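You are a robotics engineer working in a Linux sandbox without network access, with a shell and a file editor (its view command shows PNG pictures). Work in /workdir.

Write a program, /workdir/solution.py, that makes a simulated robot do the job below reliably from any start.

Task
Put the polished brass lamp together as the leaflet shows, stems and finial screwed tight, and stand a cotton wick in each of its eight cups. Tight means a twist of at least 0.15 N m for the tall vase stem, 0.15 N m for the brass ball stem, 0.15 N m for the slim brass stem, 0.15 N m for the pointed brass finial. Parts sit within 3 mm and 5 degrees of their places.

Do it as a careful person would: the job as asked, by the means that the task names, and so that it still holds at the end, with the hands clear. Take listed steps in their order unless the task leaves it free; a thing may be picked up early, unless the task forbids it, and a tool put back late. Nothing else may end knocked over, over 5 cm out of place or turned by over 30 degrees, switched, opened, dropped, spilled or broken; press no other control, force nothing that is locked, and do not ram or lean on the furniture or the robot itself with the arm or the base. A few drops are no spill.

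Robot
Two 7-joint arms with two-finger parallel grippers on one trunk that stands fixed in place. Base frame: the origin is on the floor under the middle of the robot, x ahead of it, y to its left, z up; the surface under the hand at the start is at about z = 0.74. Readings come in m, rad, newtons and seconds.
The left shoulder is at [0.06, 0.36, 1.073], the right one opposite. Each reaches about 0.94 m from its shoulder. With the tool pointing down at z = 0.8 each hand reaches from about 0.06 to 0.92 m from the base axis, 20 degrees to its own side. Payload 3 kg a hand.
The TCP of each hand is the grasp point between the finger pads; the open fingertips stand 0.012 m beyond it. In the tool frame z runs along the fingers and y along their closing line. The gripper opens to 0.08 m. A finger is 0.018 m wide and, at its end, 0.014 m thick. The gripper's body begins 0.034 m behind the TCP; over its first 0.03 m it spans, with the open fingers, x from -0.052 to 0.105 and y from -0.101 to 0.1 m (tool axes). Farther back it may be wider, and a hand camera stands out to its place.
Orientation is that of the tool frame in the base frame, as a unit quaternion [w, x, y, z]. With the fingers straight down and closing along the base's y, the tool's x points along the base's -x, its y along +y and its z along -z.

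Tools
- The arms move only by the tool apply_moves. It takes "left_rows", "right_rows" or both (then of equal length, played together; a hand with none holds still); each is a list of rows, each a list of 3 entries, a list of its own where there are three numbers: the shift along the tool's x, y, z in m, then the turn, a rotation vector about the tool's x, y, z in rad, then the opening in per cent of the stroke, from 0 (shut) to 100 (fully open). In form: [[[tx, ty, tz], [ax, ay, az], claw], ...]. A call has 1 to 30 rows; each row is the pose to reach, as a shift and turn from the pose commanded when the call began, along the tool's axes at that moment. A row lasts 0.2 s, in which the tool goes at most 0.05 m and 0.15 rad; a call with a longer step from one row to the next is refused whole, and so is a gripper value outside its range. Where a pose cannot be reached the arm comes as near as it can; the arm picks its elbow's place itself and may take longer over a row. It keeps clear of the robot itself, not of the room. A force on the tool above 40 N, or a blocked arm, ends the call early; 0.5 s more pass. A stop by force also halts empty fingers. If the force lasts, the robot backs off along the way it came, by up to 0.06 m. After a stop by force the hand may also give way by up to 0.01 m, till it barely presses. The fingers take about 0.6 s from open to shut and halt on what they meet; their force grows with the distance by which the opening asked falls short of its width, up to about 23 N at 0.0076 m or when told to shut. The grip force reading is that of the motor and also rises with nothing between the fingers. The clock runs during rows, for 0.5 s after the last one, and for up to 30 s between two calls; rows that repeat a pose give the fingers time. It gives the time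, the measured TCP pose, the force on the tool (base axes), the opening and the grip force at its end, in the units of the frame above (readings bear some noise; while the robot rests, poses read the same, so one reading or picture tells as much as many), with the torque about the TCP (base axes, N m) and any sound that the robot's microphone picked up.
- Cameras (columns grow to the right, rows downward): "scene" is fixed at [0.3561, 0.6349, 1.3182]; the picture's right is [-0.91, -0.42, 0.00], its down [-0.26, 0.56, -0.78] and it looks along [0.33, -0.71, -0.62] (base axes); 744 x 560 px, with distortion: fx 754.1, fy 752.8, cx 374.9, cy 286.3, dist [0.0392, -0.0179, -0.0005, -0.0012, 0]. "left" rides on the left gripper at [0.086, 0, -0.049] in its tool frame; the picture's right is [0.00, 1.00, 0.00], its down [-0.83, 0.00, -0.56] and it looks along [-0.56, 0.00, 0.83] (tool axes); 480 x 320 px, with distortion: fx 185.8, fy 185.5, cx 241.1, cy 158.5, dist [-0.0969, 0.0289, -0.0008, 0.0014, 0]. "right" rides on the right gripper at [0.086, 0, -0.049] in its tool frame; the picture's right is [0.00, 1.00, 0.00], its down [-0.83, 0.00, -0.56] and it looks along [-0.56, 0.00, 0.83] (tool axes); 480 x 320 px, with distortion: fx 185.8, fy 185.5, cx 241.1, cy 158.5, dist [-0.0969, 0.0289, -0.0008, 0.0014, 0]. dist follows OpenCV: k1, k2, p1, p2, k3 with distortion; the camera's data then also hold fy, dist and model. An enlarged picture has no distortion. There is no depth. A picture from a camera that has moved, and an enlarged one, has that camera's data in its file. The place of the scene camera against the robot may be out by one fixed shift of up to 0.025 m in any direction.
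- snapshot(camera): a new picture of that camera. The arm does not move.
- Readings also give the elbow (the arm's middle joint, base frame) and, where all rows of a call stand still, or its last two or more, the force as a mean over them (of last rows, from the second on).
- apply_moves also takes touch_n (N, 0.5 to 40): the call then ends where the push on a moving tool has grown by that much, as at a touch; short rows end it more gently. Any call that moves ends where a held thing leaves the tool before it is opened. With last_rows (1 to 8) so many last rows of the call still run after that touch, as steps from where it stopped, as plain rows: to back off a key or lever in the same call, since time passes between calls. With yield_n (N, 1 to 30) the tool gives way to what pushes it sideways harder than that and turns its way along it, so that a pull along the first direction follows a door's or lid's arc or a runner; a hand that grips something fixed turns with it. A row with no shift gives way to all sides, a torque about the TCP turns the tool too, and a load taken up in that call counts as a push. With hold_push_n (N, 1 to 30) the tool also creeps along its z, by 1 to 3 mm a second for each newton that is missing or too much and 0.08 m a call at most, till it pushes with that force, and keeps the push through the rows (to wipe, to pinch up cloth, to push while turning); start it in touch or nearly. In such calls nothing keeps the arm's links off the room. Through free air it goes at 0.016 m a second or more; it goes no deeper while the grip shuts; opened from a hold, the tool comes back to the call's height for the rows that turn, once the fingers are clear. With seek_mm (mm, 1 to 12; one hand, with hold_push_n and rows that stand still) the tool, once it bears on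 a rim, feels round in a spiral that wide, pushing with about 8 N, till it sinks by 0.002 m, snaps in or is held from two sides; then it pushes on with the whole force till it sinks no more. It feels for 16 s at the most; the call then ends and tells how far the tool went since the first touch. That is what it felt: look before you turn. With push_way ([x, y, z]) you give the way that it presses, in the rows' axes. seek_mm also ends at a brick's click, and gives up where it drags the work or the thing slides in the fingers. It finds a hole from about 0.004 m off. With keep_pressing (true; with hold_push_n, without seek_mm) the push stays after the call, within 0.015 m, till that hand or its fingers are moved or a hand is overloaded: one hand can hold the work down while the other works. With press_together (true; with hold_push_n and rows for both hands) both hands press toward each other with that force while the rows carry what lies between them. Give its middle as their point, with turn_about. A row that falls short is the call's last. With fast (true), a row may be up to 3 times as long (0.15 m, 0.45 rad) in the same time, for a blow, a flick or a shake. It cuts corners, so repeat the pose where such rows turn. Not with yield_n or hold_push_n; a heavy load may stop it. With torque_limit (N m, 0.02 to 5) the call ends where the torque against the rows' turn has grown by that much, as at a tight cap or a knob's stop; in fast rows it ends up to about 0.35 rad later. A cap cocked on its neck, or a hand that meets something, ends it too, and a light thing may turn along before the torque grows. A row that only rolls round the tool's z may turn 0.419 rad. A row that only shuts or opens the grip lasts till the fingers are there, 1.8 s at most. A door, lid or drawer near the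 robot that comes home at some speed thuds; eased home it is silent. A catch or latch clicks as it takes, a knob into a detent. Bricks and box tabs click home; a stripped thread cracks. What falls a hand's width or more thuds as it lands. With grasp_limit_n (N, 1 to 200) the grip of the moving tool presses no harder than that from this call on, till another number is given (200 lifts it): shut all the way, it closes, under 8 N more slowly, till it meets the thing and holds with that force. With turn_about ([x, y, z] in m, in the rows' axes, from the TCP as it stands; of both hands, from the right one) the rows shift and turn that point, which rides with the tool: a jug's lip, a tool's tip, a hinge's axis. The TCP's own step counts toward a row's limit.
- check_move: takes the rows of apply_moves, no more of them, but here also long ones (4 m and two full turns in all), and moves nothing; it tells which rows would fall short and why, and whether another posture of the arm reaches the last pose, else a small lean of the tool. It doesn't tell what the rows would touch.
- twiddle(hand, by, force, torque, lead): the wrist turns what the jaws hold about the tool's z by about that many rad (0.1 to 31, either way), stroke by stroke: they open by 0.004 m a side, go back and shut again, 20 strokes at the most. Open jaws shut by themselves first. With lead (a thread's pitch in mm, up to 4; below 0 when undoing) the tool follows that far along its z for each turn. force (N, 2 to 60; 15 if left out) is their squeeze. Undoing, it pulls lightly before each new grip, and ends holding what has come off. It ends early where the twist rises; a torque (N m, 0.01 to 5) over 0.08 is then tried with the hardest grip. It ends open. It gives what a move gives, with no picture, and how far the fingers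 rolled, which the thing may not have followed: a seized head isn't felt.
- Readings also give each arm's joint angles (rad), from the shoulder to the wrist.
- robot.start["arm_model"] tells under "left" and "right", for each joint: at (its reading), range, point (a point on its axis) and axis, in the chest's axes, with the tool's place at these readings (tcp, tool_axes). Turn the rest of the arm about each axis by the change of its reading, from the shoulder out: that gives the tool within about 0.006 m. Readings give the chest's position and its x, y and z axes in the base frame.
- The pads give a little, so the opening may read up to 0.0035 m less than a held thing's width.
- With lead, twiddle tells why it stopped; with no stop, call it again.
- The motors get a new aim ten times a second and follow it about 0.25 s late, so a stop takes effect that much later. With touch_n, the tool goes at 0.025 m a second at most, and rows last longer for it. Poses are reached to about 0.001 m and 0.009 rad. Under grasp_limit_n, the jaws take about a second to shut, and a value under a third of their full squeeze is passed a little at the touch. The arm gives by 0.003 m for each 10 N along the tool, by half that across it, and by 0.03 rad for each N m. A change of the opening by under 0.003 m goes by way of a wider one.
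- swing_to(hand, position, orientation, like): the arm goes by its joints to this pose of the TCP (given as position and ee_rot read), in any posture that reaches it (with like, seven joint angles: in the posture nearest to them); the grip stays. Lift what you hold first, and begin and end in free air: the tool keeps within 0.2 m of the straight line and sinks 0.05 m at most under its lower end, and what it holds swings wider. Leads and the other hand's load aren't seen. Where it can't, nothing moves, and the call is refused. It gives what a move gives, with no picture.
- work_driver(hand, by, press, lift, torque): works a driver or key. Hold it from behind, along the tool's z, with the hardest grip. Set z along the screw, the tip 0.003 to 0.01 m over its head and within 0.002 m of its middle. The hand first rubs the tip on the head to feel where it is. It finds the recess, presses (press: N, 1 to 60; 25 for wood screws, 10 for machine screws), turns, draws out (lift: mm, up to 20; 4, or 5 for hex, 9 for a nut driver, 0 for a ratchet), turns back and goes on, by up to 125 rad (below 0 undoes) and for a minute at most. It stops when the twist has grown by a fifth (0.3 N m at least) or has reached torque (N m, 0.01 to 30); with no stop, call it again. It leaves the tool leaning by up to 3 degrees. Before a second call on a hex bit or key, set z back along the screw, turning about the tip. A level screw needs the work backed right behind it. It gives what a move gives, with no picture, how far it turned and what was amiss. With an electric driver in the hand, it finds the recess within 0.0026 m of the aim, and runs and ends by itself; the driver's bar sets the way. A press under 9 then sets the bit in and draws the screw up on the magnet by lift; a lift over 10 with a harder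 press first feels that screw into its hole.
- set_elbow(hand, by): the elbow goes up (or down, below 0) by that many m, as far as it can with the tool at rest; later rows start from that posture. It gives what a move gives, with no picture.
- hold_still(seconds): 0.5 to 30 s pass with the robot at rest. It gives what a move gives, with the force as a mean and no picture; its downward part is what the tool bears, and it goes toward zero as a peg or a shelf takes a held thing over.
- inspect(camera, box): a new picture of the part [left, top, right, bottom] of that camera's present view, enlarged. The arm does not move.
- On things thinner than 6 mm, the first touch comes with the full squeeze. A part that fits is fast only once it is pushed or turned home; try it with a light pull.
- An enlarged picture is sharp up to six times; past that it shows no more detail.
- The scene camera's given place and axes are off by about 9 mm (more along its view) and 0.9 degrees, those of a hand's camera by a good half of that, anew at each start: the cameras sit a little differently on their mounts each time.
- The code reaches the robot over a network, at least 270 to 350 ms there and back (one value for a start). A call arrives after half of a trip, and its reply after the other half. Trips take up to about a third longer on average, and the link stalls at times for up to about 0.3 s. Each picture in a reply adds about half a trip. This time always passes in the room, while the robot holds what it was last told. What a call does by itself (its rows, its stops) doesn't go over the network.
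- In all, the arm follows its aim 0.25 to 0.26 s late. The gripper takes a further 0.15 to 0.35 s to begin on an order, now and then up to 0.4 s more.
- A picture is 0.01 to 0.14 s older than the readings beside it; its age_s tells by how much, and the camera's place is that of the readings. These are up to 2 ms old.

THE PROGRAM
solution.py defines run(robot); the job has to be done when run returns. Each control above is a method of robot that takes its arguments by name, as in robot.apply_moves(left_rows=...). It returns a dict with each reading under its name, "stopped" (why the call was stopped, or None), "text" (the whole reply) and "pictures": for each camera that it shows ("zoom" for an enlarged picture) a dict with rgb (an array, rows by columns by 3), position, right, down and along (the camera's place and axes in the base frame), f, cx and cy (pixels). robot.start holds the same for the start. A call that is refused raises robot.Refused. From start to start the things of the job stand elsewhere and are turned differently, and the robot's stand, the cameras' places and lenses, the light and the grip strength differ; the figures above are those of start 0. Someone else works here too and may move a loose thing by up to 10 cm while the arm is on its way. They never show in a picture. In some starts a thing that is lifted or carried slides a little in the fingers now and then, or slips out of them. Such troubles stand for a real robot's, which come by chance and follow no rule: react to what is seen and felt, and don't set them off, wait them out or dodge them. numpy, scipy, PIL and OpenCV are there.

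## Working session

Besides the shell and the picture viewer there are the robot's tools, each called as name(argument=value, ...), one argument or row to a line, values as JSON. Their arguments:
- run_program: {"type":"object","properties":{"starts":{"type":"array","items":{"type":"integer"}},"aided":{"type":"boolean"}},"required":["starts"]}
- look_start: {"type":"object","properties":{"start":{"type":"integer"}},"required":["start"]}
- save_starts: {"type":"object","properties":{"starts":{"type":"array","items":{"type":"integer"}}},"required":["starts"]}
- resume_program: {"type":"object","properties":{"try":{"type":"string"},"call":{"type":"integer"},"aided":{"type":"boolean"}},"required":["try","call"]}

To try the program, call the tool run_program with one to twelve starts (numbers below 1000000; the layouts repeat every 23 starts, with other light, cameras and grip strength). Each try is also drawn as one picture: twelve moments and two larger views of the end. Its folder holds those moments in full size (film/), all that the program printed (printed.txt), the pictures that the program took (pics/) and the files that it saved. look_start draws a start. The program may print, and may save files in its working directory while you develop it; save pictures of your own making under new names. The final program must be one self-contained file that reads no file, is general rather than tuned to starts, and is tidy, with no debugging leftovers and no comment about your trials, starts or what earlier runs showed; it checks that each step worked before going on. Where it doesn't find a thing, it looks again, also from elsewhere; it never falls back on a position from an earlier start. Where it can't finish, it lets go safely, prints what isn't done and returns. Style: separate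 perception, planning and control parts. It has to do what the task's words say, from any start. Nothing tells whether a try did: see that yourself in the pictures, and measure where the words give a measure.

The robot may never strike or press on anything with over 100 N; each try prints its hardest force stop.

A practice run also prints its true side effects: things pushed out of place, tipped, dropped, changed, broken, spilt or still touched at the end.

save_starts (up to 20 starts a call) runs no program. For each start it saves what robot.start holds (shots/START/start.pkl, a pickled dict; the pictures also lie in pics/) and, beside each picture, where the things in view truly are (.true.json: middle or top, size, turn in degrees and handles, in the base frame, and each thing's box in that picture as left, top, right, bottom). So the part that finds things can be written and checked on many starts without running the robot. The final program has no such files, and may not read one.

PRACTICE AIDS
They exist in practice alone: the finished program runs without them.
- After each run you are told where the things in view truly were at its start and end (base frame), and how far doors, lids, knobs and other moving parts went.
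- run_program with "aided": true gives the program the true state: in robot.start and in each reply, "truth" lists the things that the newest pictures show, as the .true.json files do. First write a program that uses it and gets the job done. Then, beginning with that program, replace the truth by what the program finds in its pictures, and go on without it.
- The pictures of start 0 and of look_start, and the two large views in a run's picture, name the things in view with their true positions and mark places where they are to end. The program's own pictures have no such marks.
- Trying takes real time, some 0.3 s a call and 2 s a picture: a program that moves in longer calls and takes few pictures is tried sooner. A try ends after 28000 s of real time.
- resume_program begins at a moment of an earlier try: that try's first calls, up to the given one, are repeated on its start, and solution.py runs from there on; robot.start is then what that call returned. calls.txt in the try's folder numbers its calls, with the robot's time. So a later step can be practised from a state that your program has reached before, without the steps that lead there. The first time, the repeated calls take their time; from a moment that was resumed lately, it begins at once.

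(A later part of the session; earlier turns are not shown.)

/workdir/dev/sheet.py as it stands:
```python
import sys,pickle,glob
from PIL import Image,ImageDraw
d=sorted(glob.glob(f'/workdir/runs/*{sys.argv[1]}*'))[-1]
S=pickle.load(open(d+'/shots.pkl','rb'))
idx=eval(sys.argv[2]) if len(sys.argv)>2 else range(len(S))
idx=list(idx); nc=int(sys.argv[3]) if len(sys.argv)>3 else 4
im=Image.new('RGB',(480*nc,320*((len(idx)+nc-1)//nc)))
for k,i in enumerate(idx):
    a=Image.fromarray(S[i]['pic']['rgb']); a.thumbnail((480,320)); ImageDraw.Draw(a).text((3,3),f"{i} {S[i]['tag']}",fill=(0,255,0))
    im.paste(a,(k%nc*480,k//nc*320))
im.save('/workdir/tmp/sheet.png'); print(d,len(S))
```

View /workdir/tmp/sheet.png

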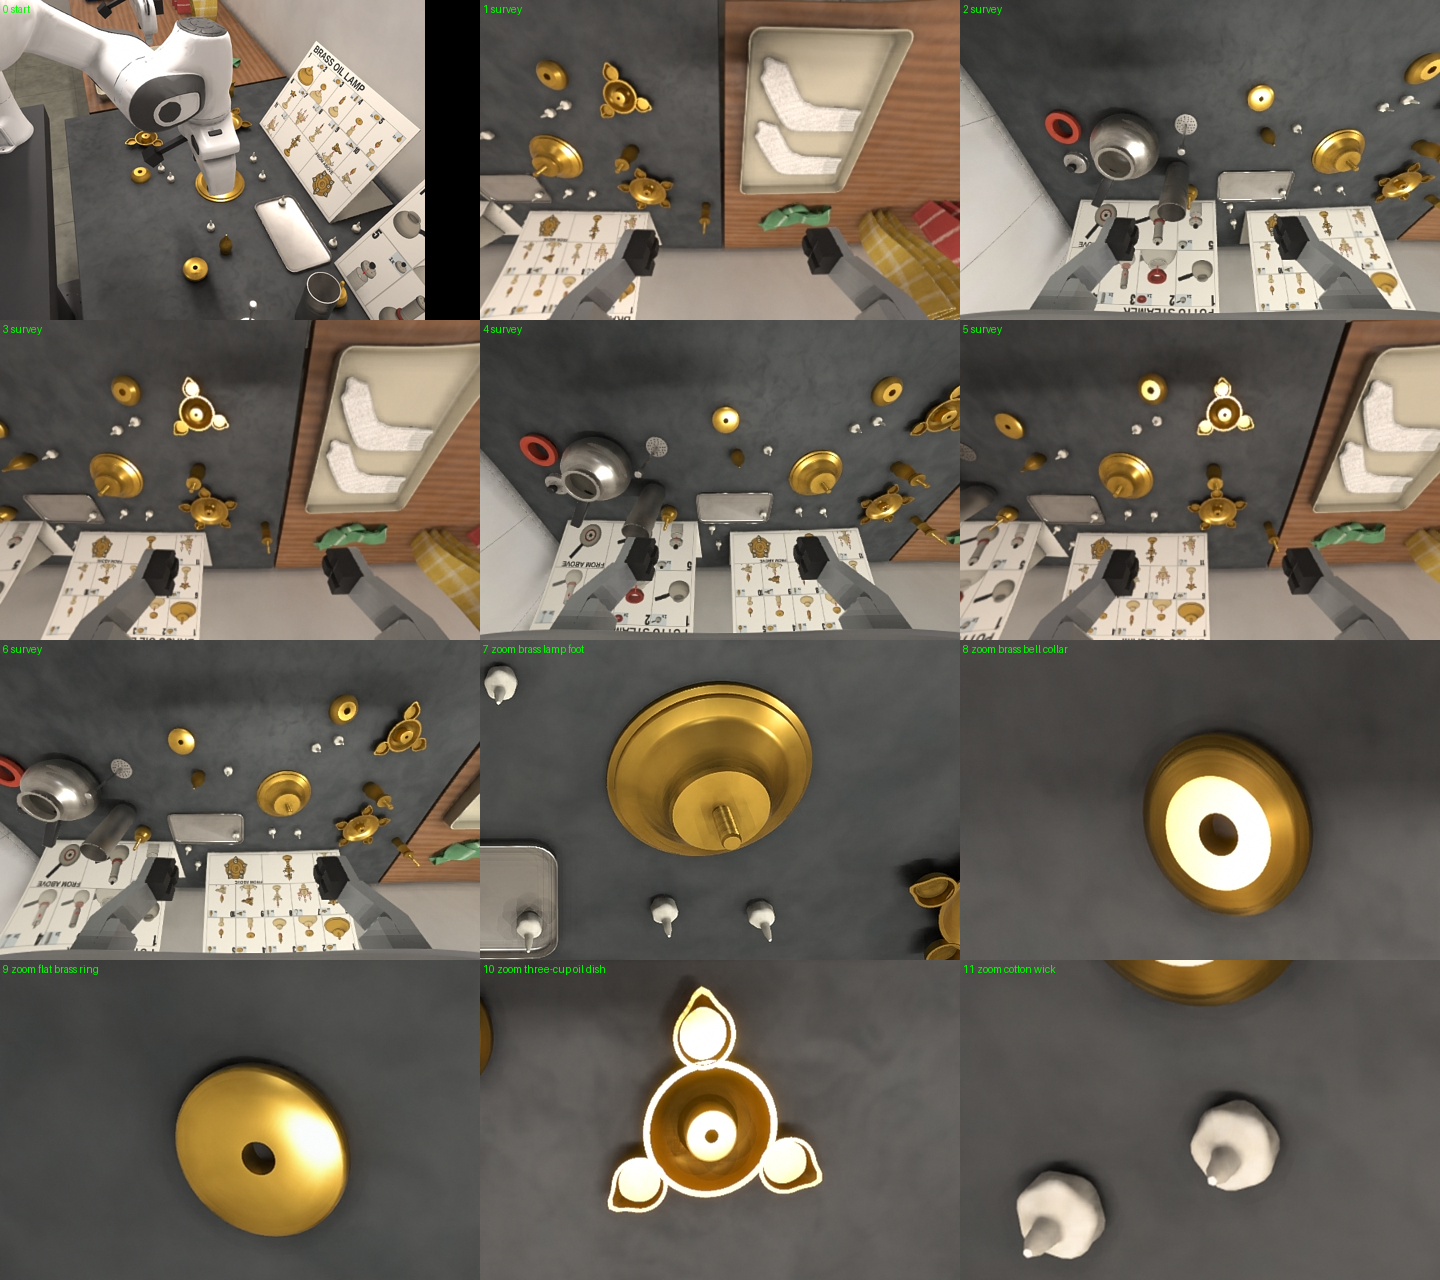

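```bash
cd /workdir; python dev/sheet.py 009_start7 "[14,15,16,17,19,20,22,23,24,25,26,28]" 3; cp tmp/sheet.png tmp/s1.png; python dev/sheet.py 007_start8; cp tmp/sheet.png tmp/s2.png; python - <<'E'
import json,glob
for s in range(20):
    fs=glob.glob(f'/workdir/shots/{s}/**/*scene*.true.json',recursive=True)
    T=json.load(open(fs[0]))
    T=T if isinstance(T,list) else T.get('things',T)
    print(s,' '.join(f"{t['name'].split()[-2][:4]+t['name'].split()[-1][:2]}({t['centre'][0]:.2f},{t['centre'][1]:.2f})" for t in T if 'wick' not in t['name']))
    print('    w',' '.join(f"({t['centre'][0]:.2f},{t['centre'][1]:.2f}{'T' if t['centre'][2]>.759 else ''})" for t in T if 'wick' in t['name']))
E
```

```text
/workdir/runs/009_start7 39
/workdir/runs/007_start8 9
0 lampfo(0.70,-0.05) bellco(0.83,-0.01) brasri(0.49,-0.16) oildi(0.76,0.13) oildi(0.54,0.21) vasest(0.60,0.08) ballst(0.44,-0.05) brasst(0.54,0.31)
    w (0.50,-0.08) (0.57,0.02) (0.83,-0.11) (0.61,-0.21) (0.78,-0.41) (0.65,-0.17) (0.51,-0.42) (0.69,-0.22)
1 lampfo(0.77,0.02) bellco(0.62,0.16) brasri(0.48,-0.13) oildi(0.78,0.20) oildi(0.69,0.36) vasest(0.64,-0.03) ballst(0.65,-0.17) brasst(0.85,0.32)
    w (0.59,-0.09) (0.61,0.06) (0.88,-0.23) (0.55,-0.21) (0.75,-0.17T) (0.65,0.08) (0.59,-0.01) (0.47,-0.21)
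2 lampfo(0.82,-0.05) bellco(0.60,0.01) brasri(0.51,-0.22) oildi(0.81,0.12) oildi(0.63,0.23) vasest(0.67,-0.37) ballst(0.69,-0.23) brasst(0.67,0.12)
    w (0.64,-0.18) (0.66,-0.29) (0.81,-0.23T) (0.56,-0.40) (0.60,-0.26) (0.64,-0.05) (0.49,-0.41) (0.72,-0.36)
3 lampfo(0.73,0.08) bellco(0.62,-0.05) brasri(0.72,-0.12) oildi(0.84,0.26) oildi(0.48,0.22) vasest(0.53,-0.19) ballst(0.67,-0.21) brasst(0.82,0.38)
    w (0.86,0.10) (0.51,0.11) (0.77,-0.30) (0.78,-0.12T) (0.67,0.19) (0.86,-0.01) (0.54,0.03) (0.80,-0.15T)
4 lampfo(0.65,0.04) bellco(0.55,0.24) brasri(0.39,-0.00) oildi(0.71,0.24) oildi(0.46,0.44) vasest(0.49,-0.16) ballst(0.53,-0.06) brasst(0.85,0.35)
    w (0.75,0.07) (0.81,-0.19) (0.77,0.12) (0.45,-0.10) (0.50,0.12) (0.56,-0.19) (0.68,-0.18T) (0.68,-0.22T)
5 lampfo(0.59,0.02) bellco(0.73,0.06) brasri(0.41,-0.03) oildi(0.65,0.29) oildi(0.43,0.20) vasest(0.76,-0.03) ballst(0.38,-0.16) brasst(0.81,0.28)
    w (0.42,-0.11) (0.61,-0.15) (0.74,-0.33T) (0.82,-0.29) (0.57,-0.24) (0.67,-0.10) (0.50,-0.18) (0.55,-0.10)
6 lampfo(0.62,-0.03) bellco(0.49,0.09) brasri(0.48,-0.18) oildi(0.70,0.25) oildi(0.38,0.29) vasest(0.43,-0.10) ballst(0.60,-0.14) brasst(0.56,0.12)
    w (0.72,0.12) (0.61,0.13) (0.59,-0.38) (0.74,-0.09) (0.51,-0.11) (0.76,0.01) (0.69,-0.19T) (0.42,-0.27)
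7 lampfo(0.61,-0.05) bellco(0.41,0.05) brasri(0.47,-0.28) oildi(0.71,0.18) oildi(0.46,0.20) vasest(0.59,0.17) ballst(0.73,-0.44) brasst(0.79,0.34)
    w (0.47,0.05) (0.73,0.01) (0.49,0.01) (0.88,-0.30) (0.73,-0.07) (0.74,-0.17T) (0.80,-0.32) (0.54,-0.18)
8 lampfo(0.65,-0.04) bellco(0.52,0.15) brasri(0.46,-0.14) oildi(0.76,0.30) oildi(0.55,0.35) vasest(0.39,-0.04) ballst(0.52,-0.34) brasst(0.39,0.18)
    w (0.75,0.02) (0.80,-0.24) (0.52,-0.06) (0.60,-0.22) (0.63,-0.30) (0.79,-0.02) (0.69,-0.41) (0.62,-0.19)
9 lampfo(0.71,-0.04) bellco(0.53,0.14) brasri(0.57,-0.16) oildi(0.71,0.20) oildi(0.45,0.30) vasest(0.45,0.03) ballst(0.48,-0.11) brasst(0.86,0.29)
    w (0.42,-0.17) (0.71,-0.40) (0.46,-0.23) (0.63,-0.33) (0.61,0.10) (0.54,-0.04) (0.51,-0.33) (0.57,0.02)
10 lampfo(0.68,-0.08) bellco(0.43,-0.04) brasri(0.47,-0.38) oildi(0.68,0.14) oildi(0.44,0.09) vasest(0.55,-0.28) ballst(0.62,-0.40) brasst(0.62,0.29)
    w (0.53,-0.22) (0.55,0.03) (0.60,-0.28) (0.76,-0.38T) (0.63,-0.23) (0.52,-0.10) (0.79,-0.17) (0.78,-0.02)
11 lampfo(0.71,0.10) bellco(0.54,0.07) brasri(0.41,-0.18) oildi(0.82,0.31) oildi(0.40,0.22) vasest(0.42,-0.10) ballst(0.47,-0.35) brasst(0.54,0.20)
    w (0.63,-0.11) (0.53,-0.06) (0.69,-0.40) (0.63,-0.25) (0.72,-0.25T) (0.67,-0.02) (0.84,-0.32) (0.72,-0.30T)
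12 lampfo(0.71,-0.01) bellco(0.46,0.06) brasri(0.46,-0.19) oildi(0.70,0.17) oildi(0.49,0.28) vasest(0.62,-0.21) ballst(0.55,-0.13) brasst(0.86,0.28)
    w (0.59,-0.27) (0.59,-0.06) (0.80,-0.16) (0.55,-0.22) (0.55,-0.01) (0.76,-0.16T) (0.71,-0.33T) (0.51,-0.31)
13 lampfo(0.70,-0.11) bellco(0.56,0.06) brasri(0.54,-0.22) oildi(0.77,0.09) oildi(0.85,0.25) vasest(0.63,-0.28) ballst(0.65,-0.39) brasst(0.64,0.11)
    w (0.54,-0.04) (0.82,-0.08) (0.75,-0.36T) (0.59,-0.13) (0.51,-0.12) (0.46,-0.34) (0.58,-0.45) (0.45,-0.24)
14 lampfo(0.75,-0.03) bellco(0.53,0.10) brasri(0.56,-0.22) oildi(0.78,0.16) oildi(0.51,0.29) vasest(0.56,0.02) ballst(0.58,-0.10) brasst(0.62,0.14)
    w (0.57,-0.03) (0.61,-0.04) (0.67,-0.31) (0.42,-0.23) (0.49,-0.25) (0.46,-0.29) (0.65,-0.21) (0.90,-0.24)
15 lampfo(0.69,0.00) bellco(0.60,0.16) brasri(0.50,-0.16) oildi(0.69,0.29) oildi(0.46,0.19) vasest(0.55,-0.29) ballst(0.41,-0.19) brasst(0.89,0.25)
    w (0.54,-0.08) (0.61,-0.30) (0.63,-0.16) (0.53,0.03) (0.65,-0.39) (0.69,-0.40) (0.59,-0.03) (0.75,-0.10)
16 lampfo(0.70,-0.09) bellco(0.51,0.06) brasri(0.45,-0.24) oildi(0.70,0.07) oildi(0.57,0.23) vasest(0.57,-0.04) ballst(0.55,-0.34) brasst(0.83,0.17)
    w (0.55,-0.14) (0.44,-0.15) (0.79,-0.20) (0.56,-0.23) (0.80,-0.00) (0.59,-0.44) (0.74,-0.50) (0.61,-0.27)
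17 lampfo(0.66,-0.01) bellco(0.84,0.34) brasri(0.48,-0.22) oildi(0.69,0.17) oildi(0.44,0.27) vasest(0.47,0.04) ballst(0.47,-0.09) brasst(0.55,0.32)
    w (0.78,0.06) (0.63,-0.34) (0.55,-0.02) (0.75,-0.23T) (0.56,-0.17) (0.81,-0.29) (0.67,-0.12) (0.59,-0.23)
18 lampfo(0.64,0.09) bellco(0.47,0.39) brasri(0.52,-0.20) oildi(0.70,0.26) oildi(0.70,0.44) vasest(0.76,0.02) ballst(0.62,-0.14) brasst(0.93,0.36)
    w (0.53,0.13) (0.56,-0.05) (0.54,0.04) (0.59,-0.20) (0.71,-0.35) (0.63,-0.04) (0.74,0.13) (0.65,-0.20)
19 lampfo(0.64,0.01) bellco(0.56,0.17) brasri(0.56,-0.21) oildi(0.69,0.17) oildi(0.45,0.30) vasest(0.47,-0.02) ballst(0.53,-0.31) brasst(0.54,0.39)
    w (0.60,-0.31) (0.74,-0.01) (0.78,0.05) (0.43,-0.15) (0.79,-0.20) (0.63,-0.18) (0.64,-0.26) (0.37,-0.15)
```

View /workdir/tmp/s1.png

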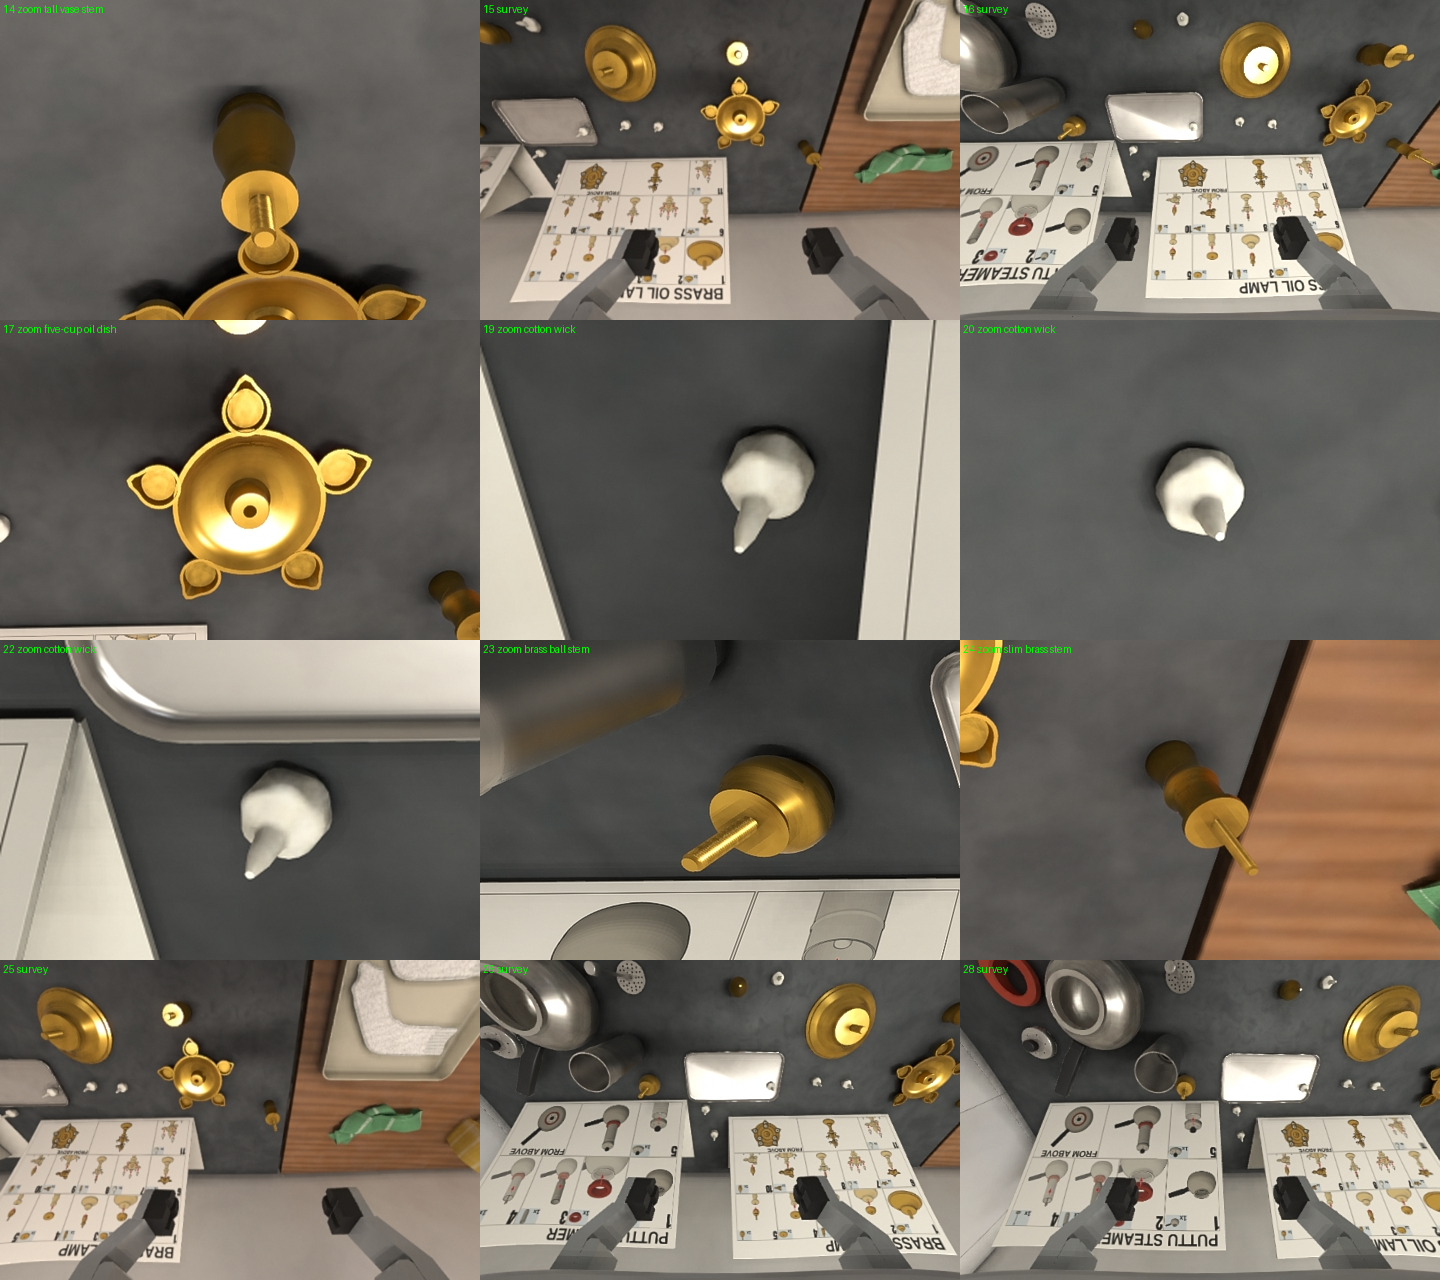

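View /workdir/tmp/s2.png

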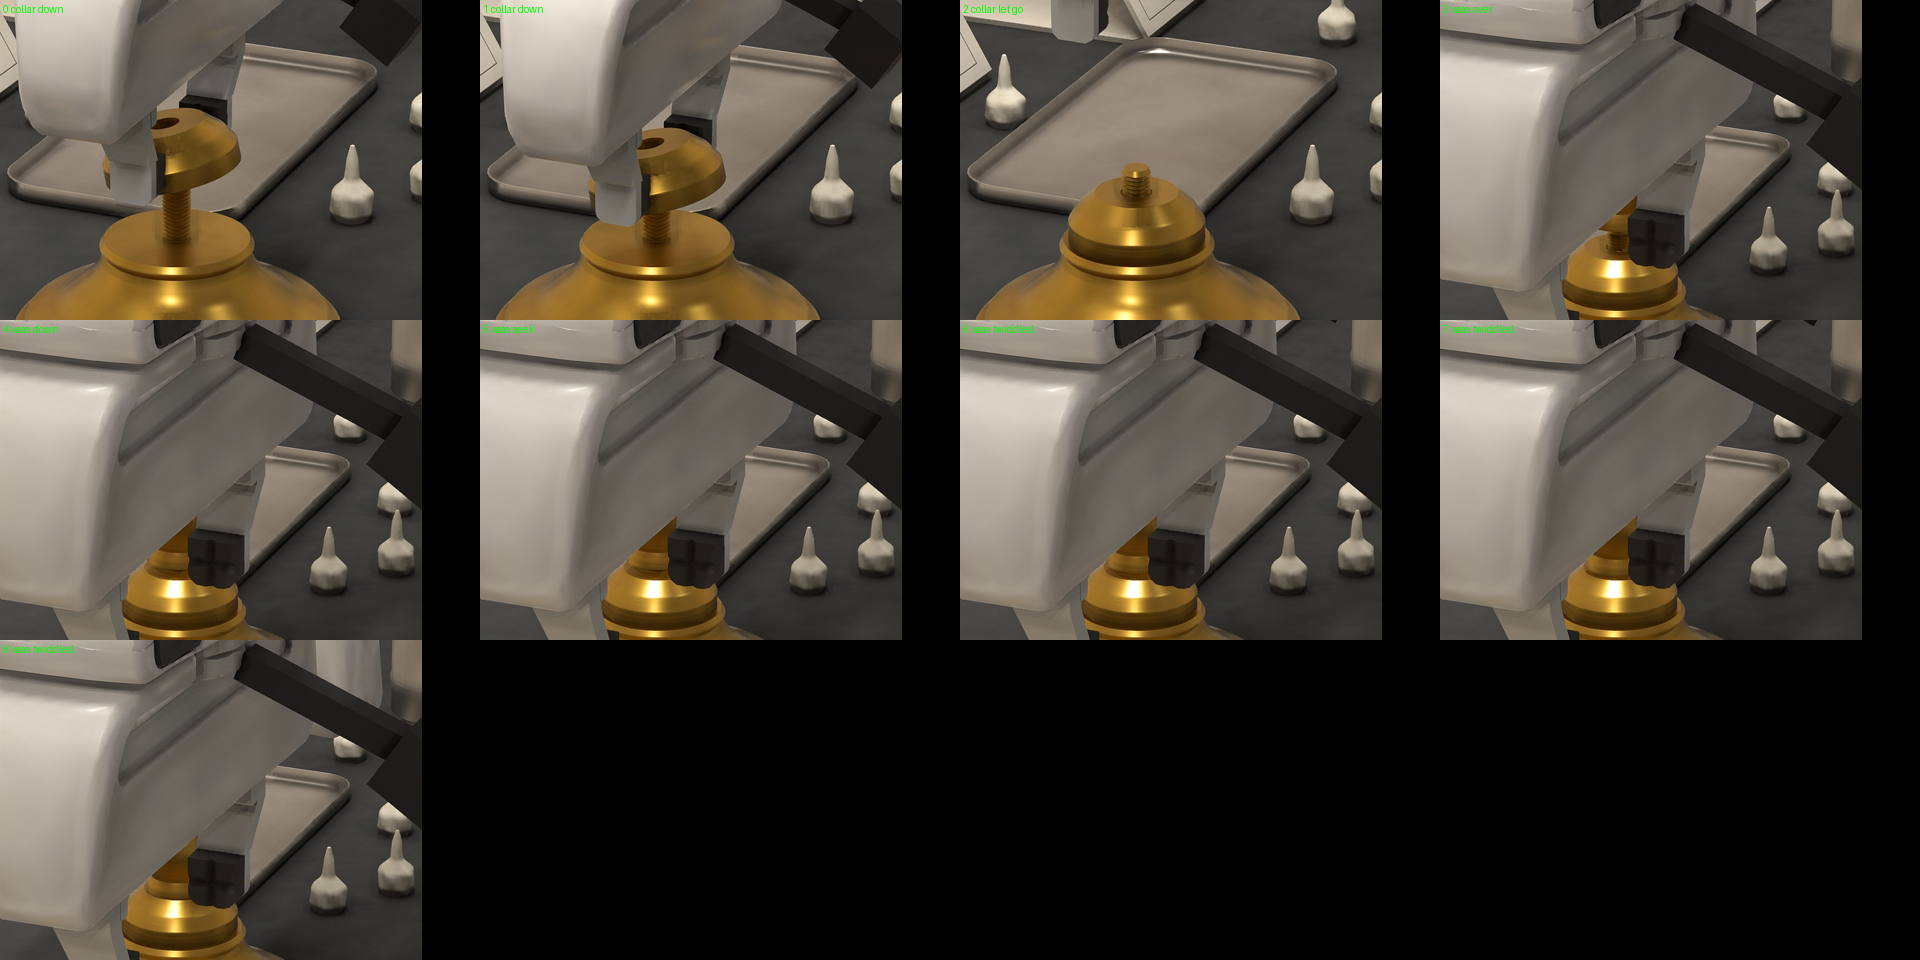

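```bash
cd /workdir; mkdir -p src; python - <<'E'
import pickle,numpy as np
d=pickle.load(open('shots/0/start.pkl','rb'))
print(d.keys())
print(d['arm_model']['left'])
print(d['arm_model']['right'])
for s in range(20):
    d=pickle.load(open(f'shots/{s}/start.pkl','rb'))
    print(s,d['chest position'],d['chest axes'][0],d['left_position'],d['right_position'],d['left_ee_rot'],list(d['pictures']), d['pictures']['left']['f'] if 'left' in d['pictures'] else '')
S=pickle.load(open('runs/009_start7/shots.pkl','rb'))
for i in (5,8,31): print({k:v for k,v in S[i]['pic'].items() if k!='rgb'})
for s in S[1:]:
    if s['tag'].startswith(('cal','surv')):
        c=s['cam'];print(c,s['st'][c+'_position'],s['st'][c+'_ee_rot'],s['st'][c+'_joint angles'],s['st'][c+'_elbow'])
E
cat runs/007_start8/calls.txt | cut -c1-200 | tail -22
```

```text
dict_keys(['stopped', 'text', 'time', 'left_position', 'left_ee_rot', 'left_ft_force', 'left_ft_torque', 'left_grip_width', 'left_grip_force', 'left_joint angles', 'left_elbow', 'right_position', 'right_ee_rot', 'right_ft_force', 'right_ft_torque', 'right_grip_width', 'right_grip_force', 'right_joint angles', 'right_elbow', 'chest position', 'chest axes', 'pictures', 'arm_model'])
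{'at': [0.22689, 0.04451, 0.11956, 2.02493, -0.00611, 1.07233, 0.34959], 'range': [[-2.86234, 2.86234], [-1.72788, 1.72788], [-2.86234, 2.86234], [0.10472, 3.03687], [-2.86234, 2.86234], [-0.57596, 3.12414], [-3.64774, 2.07694]], 'point': [[0.06, 0.36, 0.0], [0.06, 0.36, 0.0], [0.0737, 0.3568, 0.3157], [0.1512, 0.3288, 0.312], [0.5054, 0.2004, 0.201], [0.5054, 0.2004, 0.201], [0.5881, 0.1703, 0.094]], 'axis': [[0.0, 0.0, -1.0], [0.225, 0.9744, 0.0], [-0.0433, 0.01, -0.999], [0.3395, 0.9406, -0.0053], [-0.8253, 0.3006, 0.478], [0.3422, 0.9396, 0.0], [-0.0001, 0.0, 1.0]], 'slides': [False, False, False, False, False, False, False], 'tcp': [0.5881, 0.1703, -0.006], 'tool_axes': [[-1.0, -0.0004, -0.0001], [-0.0004, 1.0, 0.0], [0.0001, 0.0, -1.0]]}
{'at': [0.12549, -0.25499, 0.13352, 2.43892, 0.04136, 0.95592, 0.23038], 'range': [[-2.86234, 2.86234], [-1.72788, 1.72788], [-2.86234, 2.86234], [0.10472, 3.03687], [-2.86234, 2.86234], [-0.57596, 3.12414], [-3.64774, 2.07694]], 'point': [[0.06, -0.36, 0.0], [0.06, -0.36, 0.0], [-0.0191, -0.37, 0.3058], [0.0581, -0.3492, 0.3264], [0.4089, -0.2632, 0.1722], [0.4089, -0.2632, 0.1722], [0.4945, -0.2431, 0.0652]], 'axis': [[0.0, 0.0, 1.0], [-0.1251, 0.9921, 0.0], [-0.2502, -0.0316, 0.9677], [-0.2518, 0.9672, -0.0336], [0.7951, 0.1869, -0.577], [-0.2288, 0.9735, 0.0002], [-0.0002, 0.0001, -1.0]], 'slides': [False, False, False, False, False, False, False], 'tcp': [0.4945, -0.2431, -0.0348], 'tool_axes': [[-1.0, -0.0003, 0.0002], [-0.0003, 1.0, 0.0001], [-0.0002, 0.0001, -1.0]]}
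0 [0.0001, 0.0001, 1.0729] [1.0, 0.0004, 0.0] [0.5881, 0.1704, 1.067] [0.4947, -0.2429, 1.0383] [0.0, 0.0, 1.0, 0.0] ['scene', 'right', 'left'] 185.8
1 [-0.0001, -0.0, 1.073] [1.0, 0.0004, 0.0] [0.6174, 0.3081, 1.0098] [0.5292, -0.1382, 1.0757] [0.0, 0.0, 1.0, 0.0] ['scene', 'right', 'left'] 185.8
2 [-0.0001, 0.0, 1.073] [1.0, 0.0004, 0.0] [0.6383, 0.1392, 1.0051] [0.5115, -0.2683, 1.077] [0.0, 0.0, 1.0, 0.0] ['scene', 'right', 'left'] 185.8
3 [0.0001, -0.0002, 1.073] [1.0, 0.0004, 0.0] [0.4397, 0.2655, 0.9881] [0.5544, -0.1644, 1.0328] [0.0, 0.0, 1.0, 0.0] ['scene', 'right', 'left'] 185.8
4 [0.0001, 0.0, 1.073] [1.0, 0.0, 0.0] [0.4918, 0.3155, 1.0571] [0.6682, -0.1954, 1.0676] [0.0, 0.0, 1.0, 0.0] ['scene', 'right', 'left'] 185.8
5 [-0.0, 0.0001, 1.073] [1.0, 0.0004, 0.0] [0.5898, 0.289, 1.0358] [0.5736, -0.2411, 1.0521] [0.0, 0.0, 1.0, 0.0] ['scene', 'right', 'left'] 185.8
6 [0.0, -0.0002, 1.073] [1.0, 0.0004, 0.0] [0.6267, 0.2851, 1.0014] [0.5116, -0.161, 1.007] [0.0, -0.001, 1.0, 0.0] ['scene', 'right', 'left'] 185.8
7 [-0.0001, 0.0, 1.073] [1.0, 0.0004, 0.0] [0.5077, 0.2728, 1.0517] [0.5145, -0.2214, 0.9981] [0.0, 0.0, 1.0, 0.0] ['scene', 'right', 'left'] 185.8
8 [0.0001, -0.0001, 1.073] [1.0, 0.0004, 0.0] [0.4885, 0.2208, 0.9972] [0.5962, -0.2488, 1.0763] [0.0, 0.0, 1.0, 0.0] ['scene', 'right', 'left'] 185.8
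9 [-0.0, 0.0001, 1.073] [1.0, 0.0, 0.0] [0.5017, 0.2848, 1.0475] [0.5457, -0.2145, 1.0643] [0.0, 0.0, 1.0, 0.0] ['scene', 'right', 'left'] 185.8
10 [0.0, 0.0, 1.0728] [1.0, 0.0, 0.0] [0.5679, 0.2775, 1.0368] [0.5007, -0.19, 1.0458] [0.0, 0.0, 1.0, 0.0] ['scene', 'right', 'left'] 185.8
11 [-0.0001, 0.0001, 1.073] [1.0, 0.0004, 0.0] [0.5067, 0.2074, 1.0692] [0.4967, -0.2014, 1.0702] [0.0, 0.0, 1.0, 0.0] ['scene', 'right', 'left'] 185.8
12 [-0.0001, -0.0001, 1.0731] [1.0, 0.0, 0.0] [0.6311, 0.2175, 1.0641] [0.5974, -0.1884, 1.0244] [0.0, 0.0, 1.0, 0.0] ['scene', 'right', 'left'] 185.8
13 [-0.0, -0.0, 1.0731] [1.0, 0.0004, 0.0] [0.5494, 0.2035, 1.0811] [0.6297, -0.2781, 1.0843] [0.0, 0.0, 1.0, 0.0] ['scene', 'right', 'left'] 185.8
14 [-0.0001, -0.0001, 1.0731] [1.0, 0.0004, 0.0] [0.5342, 0.1359, 1.013] [0.5008, -0.1977, 1.0833] [0.0, 0.0, 1.0, 0.0] ['scene', 'right', 'left'] 185.8
15 [0.0001, 0.0002, 1.073] [1.0, 0.0, 0.0] [0.4962, 0.1388, 0.9941] [0.5067, -0.2022, 1.0199] [0.0, 0.0, 1.0, 0.0] ['scene', 'right', 'left'] 185.8
16 [-0.0001, 0.0001, 1.073] [1.0, 0.0004, 0.0] [0.5578, 0.1461, 1.007] [0.5806, -0.2375, 1.0296] [0.0, 0.0, 1.0, 0.0] ['scene', 'right', 'left'] 185.8
17 [-0.0002, -0.0, 1.073] [1.0, 0.0004, 0.0] [0.6474, 0.1744, 1.0133] [0.5756, -0.3598, 0.9982] [0.0, 0.0, 1.0, 0.0] ['scene', 'right', 'left'] 185.8
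18 [0.0002, 0.0, 1.0731] [1.0, 0.0004, 0.0] [0.5531, 0.2569, 1.0798] [0.5447, -0.207, 1.0752] [0.0, 0.0, 1.0, 0.0] ['scene', 'right', 'left'] 185.8
19 [-0.0001, -0.0, 1.073] [1.0, 0.0004, 0.0] [0.5635, 0.34, 0.9918] [0.6632, -0.1952, 0.9995] [0.0, 0.0, 1.0, 0.0] ['scene', 'right', 'left'] 185.8
{'position': array([0.3643, 0.1476, 1.1272]), 'right': array([-7.e-04,  1.e+00, -0.e+00]), 'down': array([8.267e-01, 6.000e-04, 5.627e-01]), 'along': array([ 5.627e-01,  4.000e-04, -8.267e-01]), 'f': 185.8, 'cx': 241.1, 'cy': 158.5, 'fy': 185.5, 'dist': array([-0.0969,  0.0289, -0.0008,  0.0014,  0.    ]), 'model': 'radial', 'age_s': 0.077}
{'position': array([0.3642, 0.1479, 1.1273]), 'right': array([-7.e-04,  1.e+00, -0.e+00]), 'down': array([8.266e-01, 6.000e-04, 5.628e-01]), 'along': array([ 5.628e-01,  4.000e-04, -8.266e-01]), 'f': 1005.1, 'cx': 540.1, 'cy': 684.9, 'age_s': 0.086}
{'position': array([ 0.3345, -0.2777,  0.9605]), 'right': array([6.0e-04, 1.0e+00, 2.9e-03]), 'down': array([ 0.5427, -0.0027,  0.8399]), 'along': array([ 0.8399,  0.001 , -0.5427]), 'f': 710.1, 'cx': 241.1, 'cy': 491.0, 'age_s': 0.077}
left [0.4493, 0.3962, 1.0814] [0.0, 0.0, 1.0, -0.001] [-0.014, -0.494, -0.073, 2.538, -0.037, 1.096, -0.063] [-0.0171, 0.3647, 1.3903]
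right [0.4535, -0.3992, 1.0831] [0.001, -0.001, 1.0, 0.002] [0.035, -0.483, -0.124, 2.524, -0.061, 1.098, -0.051] [-0.0118, -0.3738, 1.3933]
left [0.453, 0.2779, 1.0787] [0.0, -0.001, 1.0, 0.001] [0.094, -0.456, 0.103, 2.512, 0.051, 1.084, 0.166] [-0.0049, 0.359, 1.3933]
right [0.4496, -0.2839, 1.0825] [0.0, 0.0, 1.0, -0.001] [0.14, -0.471, 0.051, 2.519, 0.024, 1.096, 0.173] [-0.0106, -0.3694, 1.393]
left [0.4506, 0.1472, 1.079] [0.0, -0.001, 1.0, 0.001] [0.192, -0.328, 0.288, 2.388, 0.103, 1.073, 0.417] [0.0257, 0.3435, 1.4]
right [0.4499, -0.1487, 1.0798] [0.0, 0.0, 1.0, -0.001] [0.241, -0.33, 0.241, 2.389, 0.086, 1.075, 0.428] [0.0311, -0.3479, 1.4002]
left [0.6595, 0.1507, 1.0783] [0.0, 0.0, 1.0, 0.0] [0.126, 0.265, 0.234, 1.707, -0.066, 1.176, 0.379] [0.2162, 0.3223, 1.3584]
right [0.6609, -0.1478, 1.0816] [0.0, 0.0, 1.0, 0.0] [0.175, 0.269, 0.187, 1.691, -0.052, 1.185, 0.374] [0.2159, -0.3177, 1.3569]
left [0.6601, 0.2814, 1.0785] [0.0, 0.0, 1.0, 0.0] [-0.012, 0.169, 0.152, 1.834, -0.028, 1.14, 0.15] [0.1922, 0.3476, 1.3724]
right [0.6615, -0.2767, 1.0795] [0.0, 0.0, 1.0, 0.0] [0.038, 0.175, 0.105, 1.824, -0.021, 1.145, 0.15] [0.1945, -0.3458, 1.3705]
left [0.6603, 0.4017, 1.0839] [0.0, 0.0, 1.0, -0.002] [-0.131, 0.154, 0.063, 1.84, -0.007, 1.15, -0.065] [0.1914, 0.37, 1.3728]
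right [0.6582, -0.3993, 1.0785] [0.0, -0.001, 1.0, 0.002] [-0.084, 0.15, 0.017, 1.859, 0.0, 1.133, -0.068] [0.188, -0.3704, 1.3747]
right [0.4741, -0.2761, 0.9881] [0.0, 0.564, 0.826, -0.002] [0.012, -0.26, 0.19, 2.585, 0.065, 0.817, 1.351] [0.054, -0.3465, 1.4008]
right [0.4725, -0.2776, 0.9898] [0.0, -0.004, 1.0, 0.0] [0.159, -0.267, 0.038, 2.592, 0.014, 0.817, 0.18] [0.0555, -0.3572, 1.4009]
right [0.4328, -0.2776, 0.9497] [0.199, 0.001, 0.98, 0.001] [0.056, -0.398, 0.178, 2.998, -0.134, 0.145, 0.365] [0.0115, -0.3461, 1.3972]
right [0.4714, -0.2773, 0.9909] [0.0, -0.566, 0.824, -0.001] [0.478, -0.281, -0.281, 2.592, -0.11, 0.824, -0.922] [0.0606, -0.3857, 1.3996]
right [0.4705, -0.2768, 1.0809] [0.001, -0.563, 0.826, -0.002] [0.468, -0.415, -0.246, 2.463, -0.115, 1.08, -0.904] [0.0228, -0.4027, 1.3926]
left [0.4632, 0.197, 0.9894] [0.0, -0.566, 0.825, 0.001] [0.054, -0.234, 0.332, 2.545, 0.099, 0.822, 1.511] [0.0611, 0.3332, 1.3967]
left [0.462, 0.1982, 0.9902] [0.0, 0.001, 1.0, 0.0] [0.192, -0.234, 0.19, 2.552, 0.059, 0.819, 0.335] [0.0629, 0.3458, 1.3996]
left [0.4232, 0.1977, 0.9497] [0.198, 0.0, 0.98, -0.001] [0.059, -0.363, 0.407, 2.932, -0.185, 0.187, 0.642] [0.0181, 0.3327, 1.396]
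left [0.4621, 0.1987, 0.9909] [-0.001, 0.567, 0.824, -0.001] [0.503, -0.23, -0.122, 2.55, -0.037, 0.824, -0.796] [0.0711, 0.3643, 1.3992]
left [0.4622, 0.1992, 1.08] [-0.001, 0.565, 0.825, -0.001] [0.494, -0.354, -0.106, 2.421, -0.04, 1.073, -0.787] [0.0357, 0.3837, 1.3969]
21 38.5 s apply_moves
22 42.4 s apply_moves
23 45.7 s apply_moves
24 46.8 s apply_moves
25 48.5 s apply_moves
26 51.4 s apply_moves
27 54.8 s apply_moves
28 57.2 s apply_moves
29 58.3 s apply_moves
30 59.4 s apply_moves
31 60.5 s apply_moves
32 60.9 s inspect
33 63.3 s apply_moves
34 63.7 s inspect
35 68.9 s apply_moves
36 69.3 s inspect
37 99.8 s twiddle
38 100.2 s inspect
39 131.2 s twiddle
40 131.6 s inspect
41 171.4 s twiddle
42 171.8 s inspect
```

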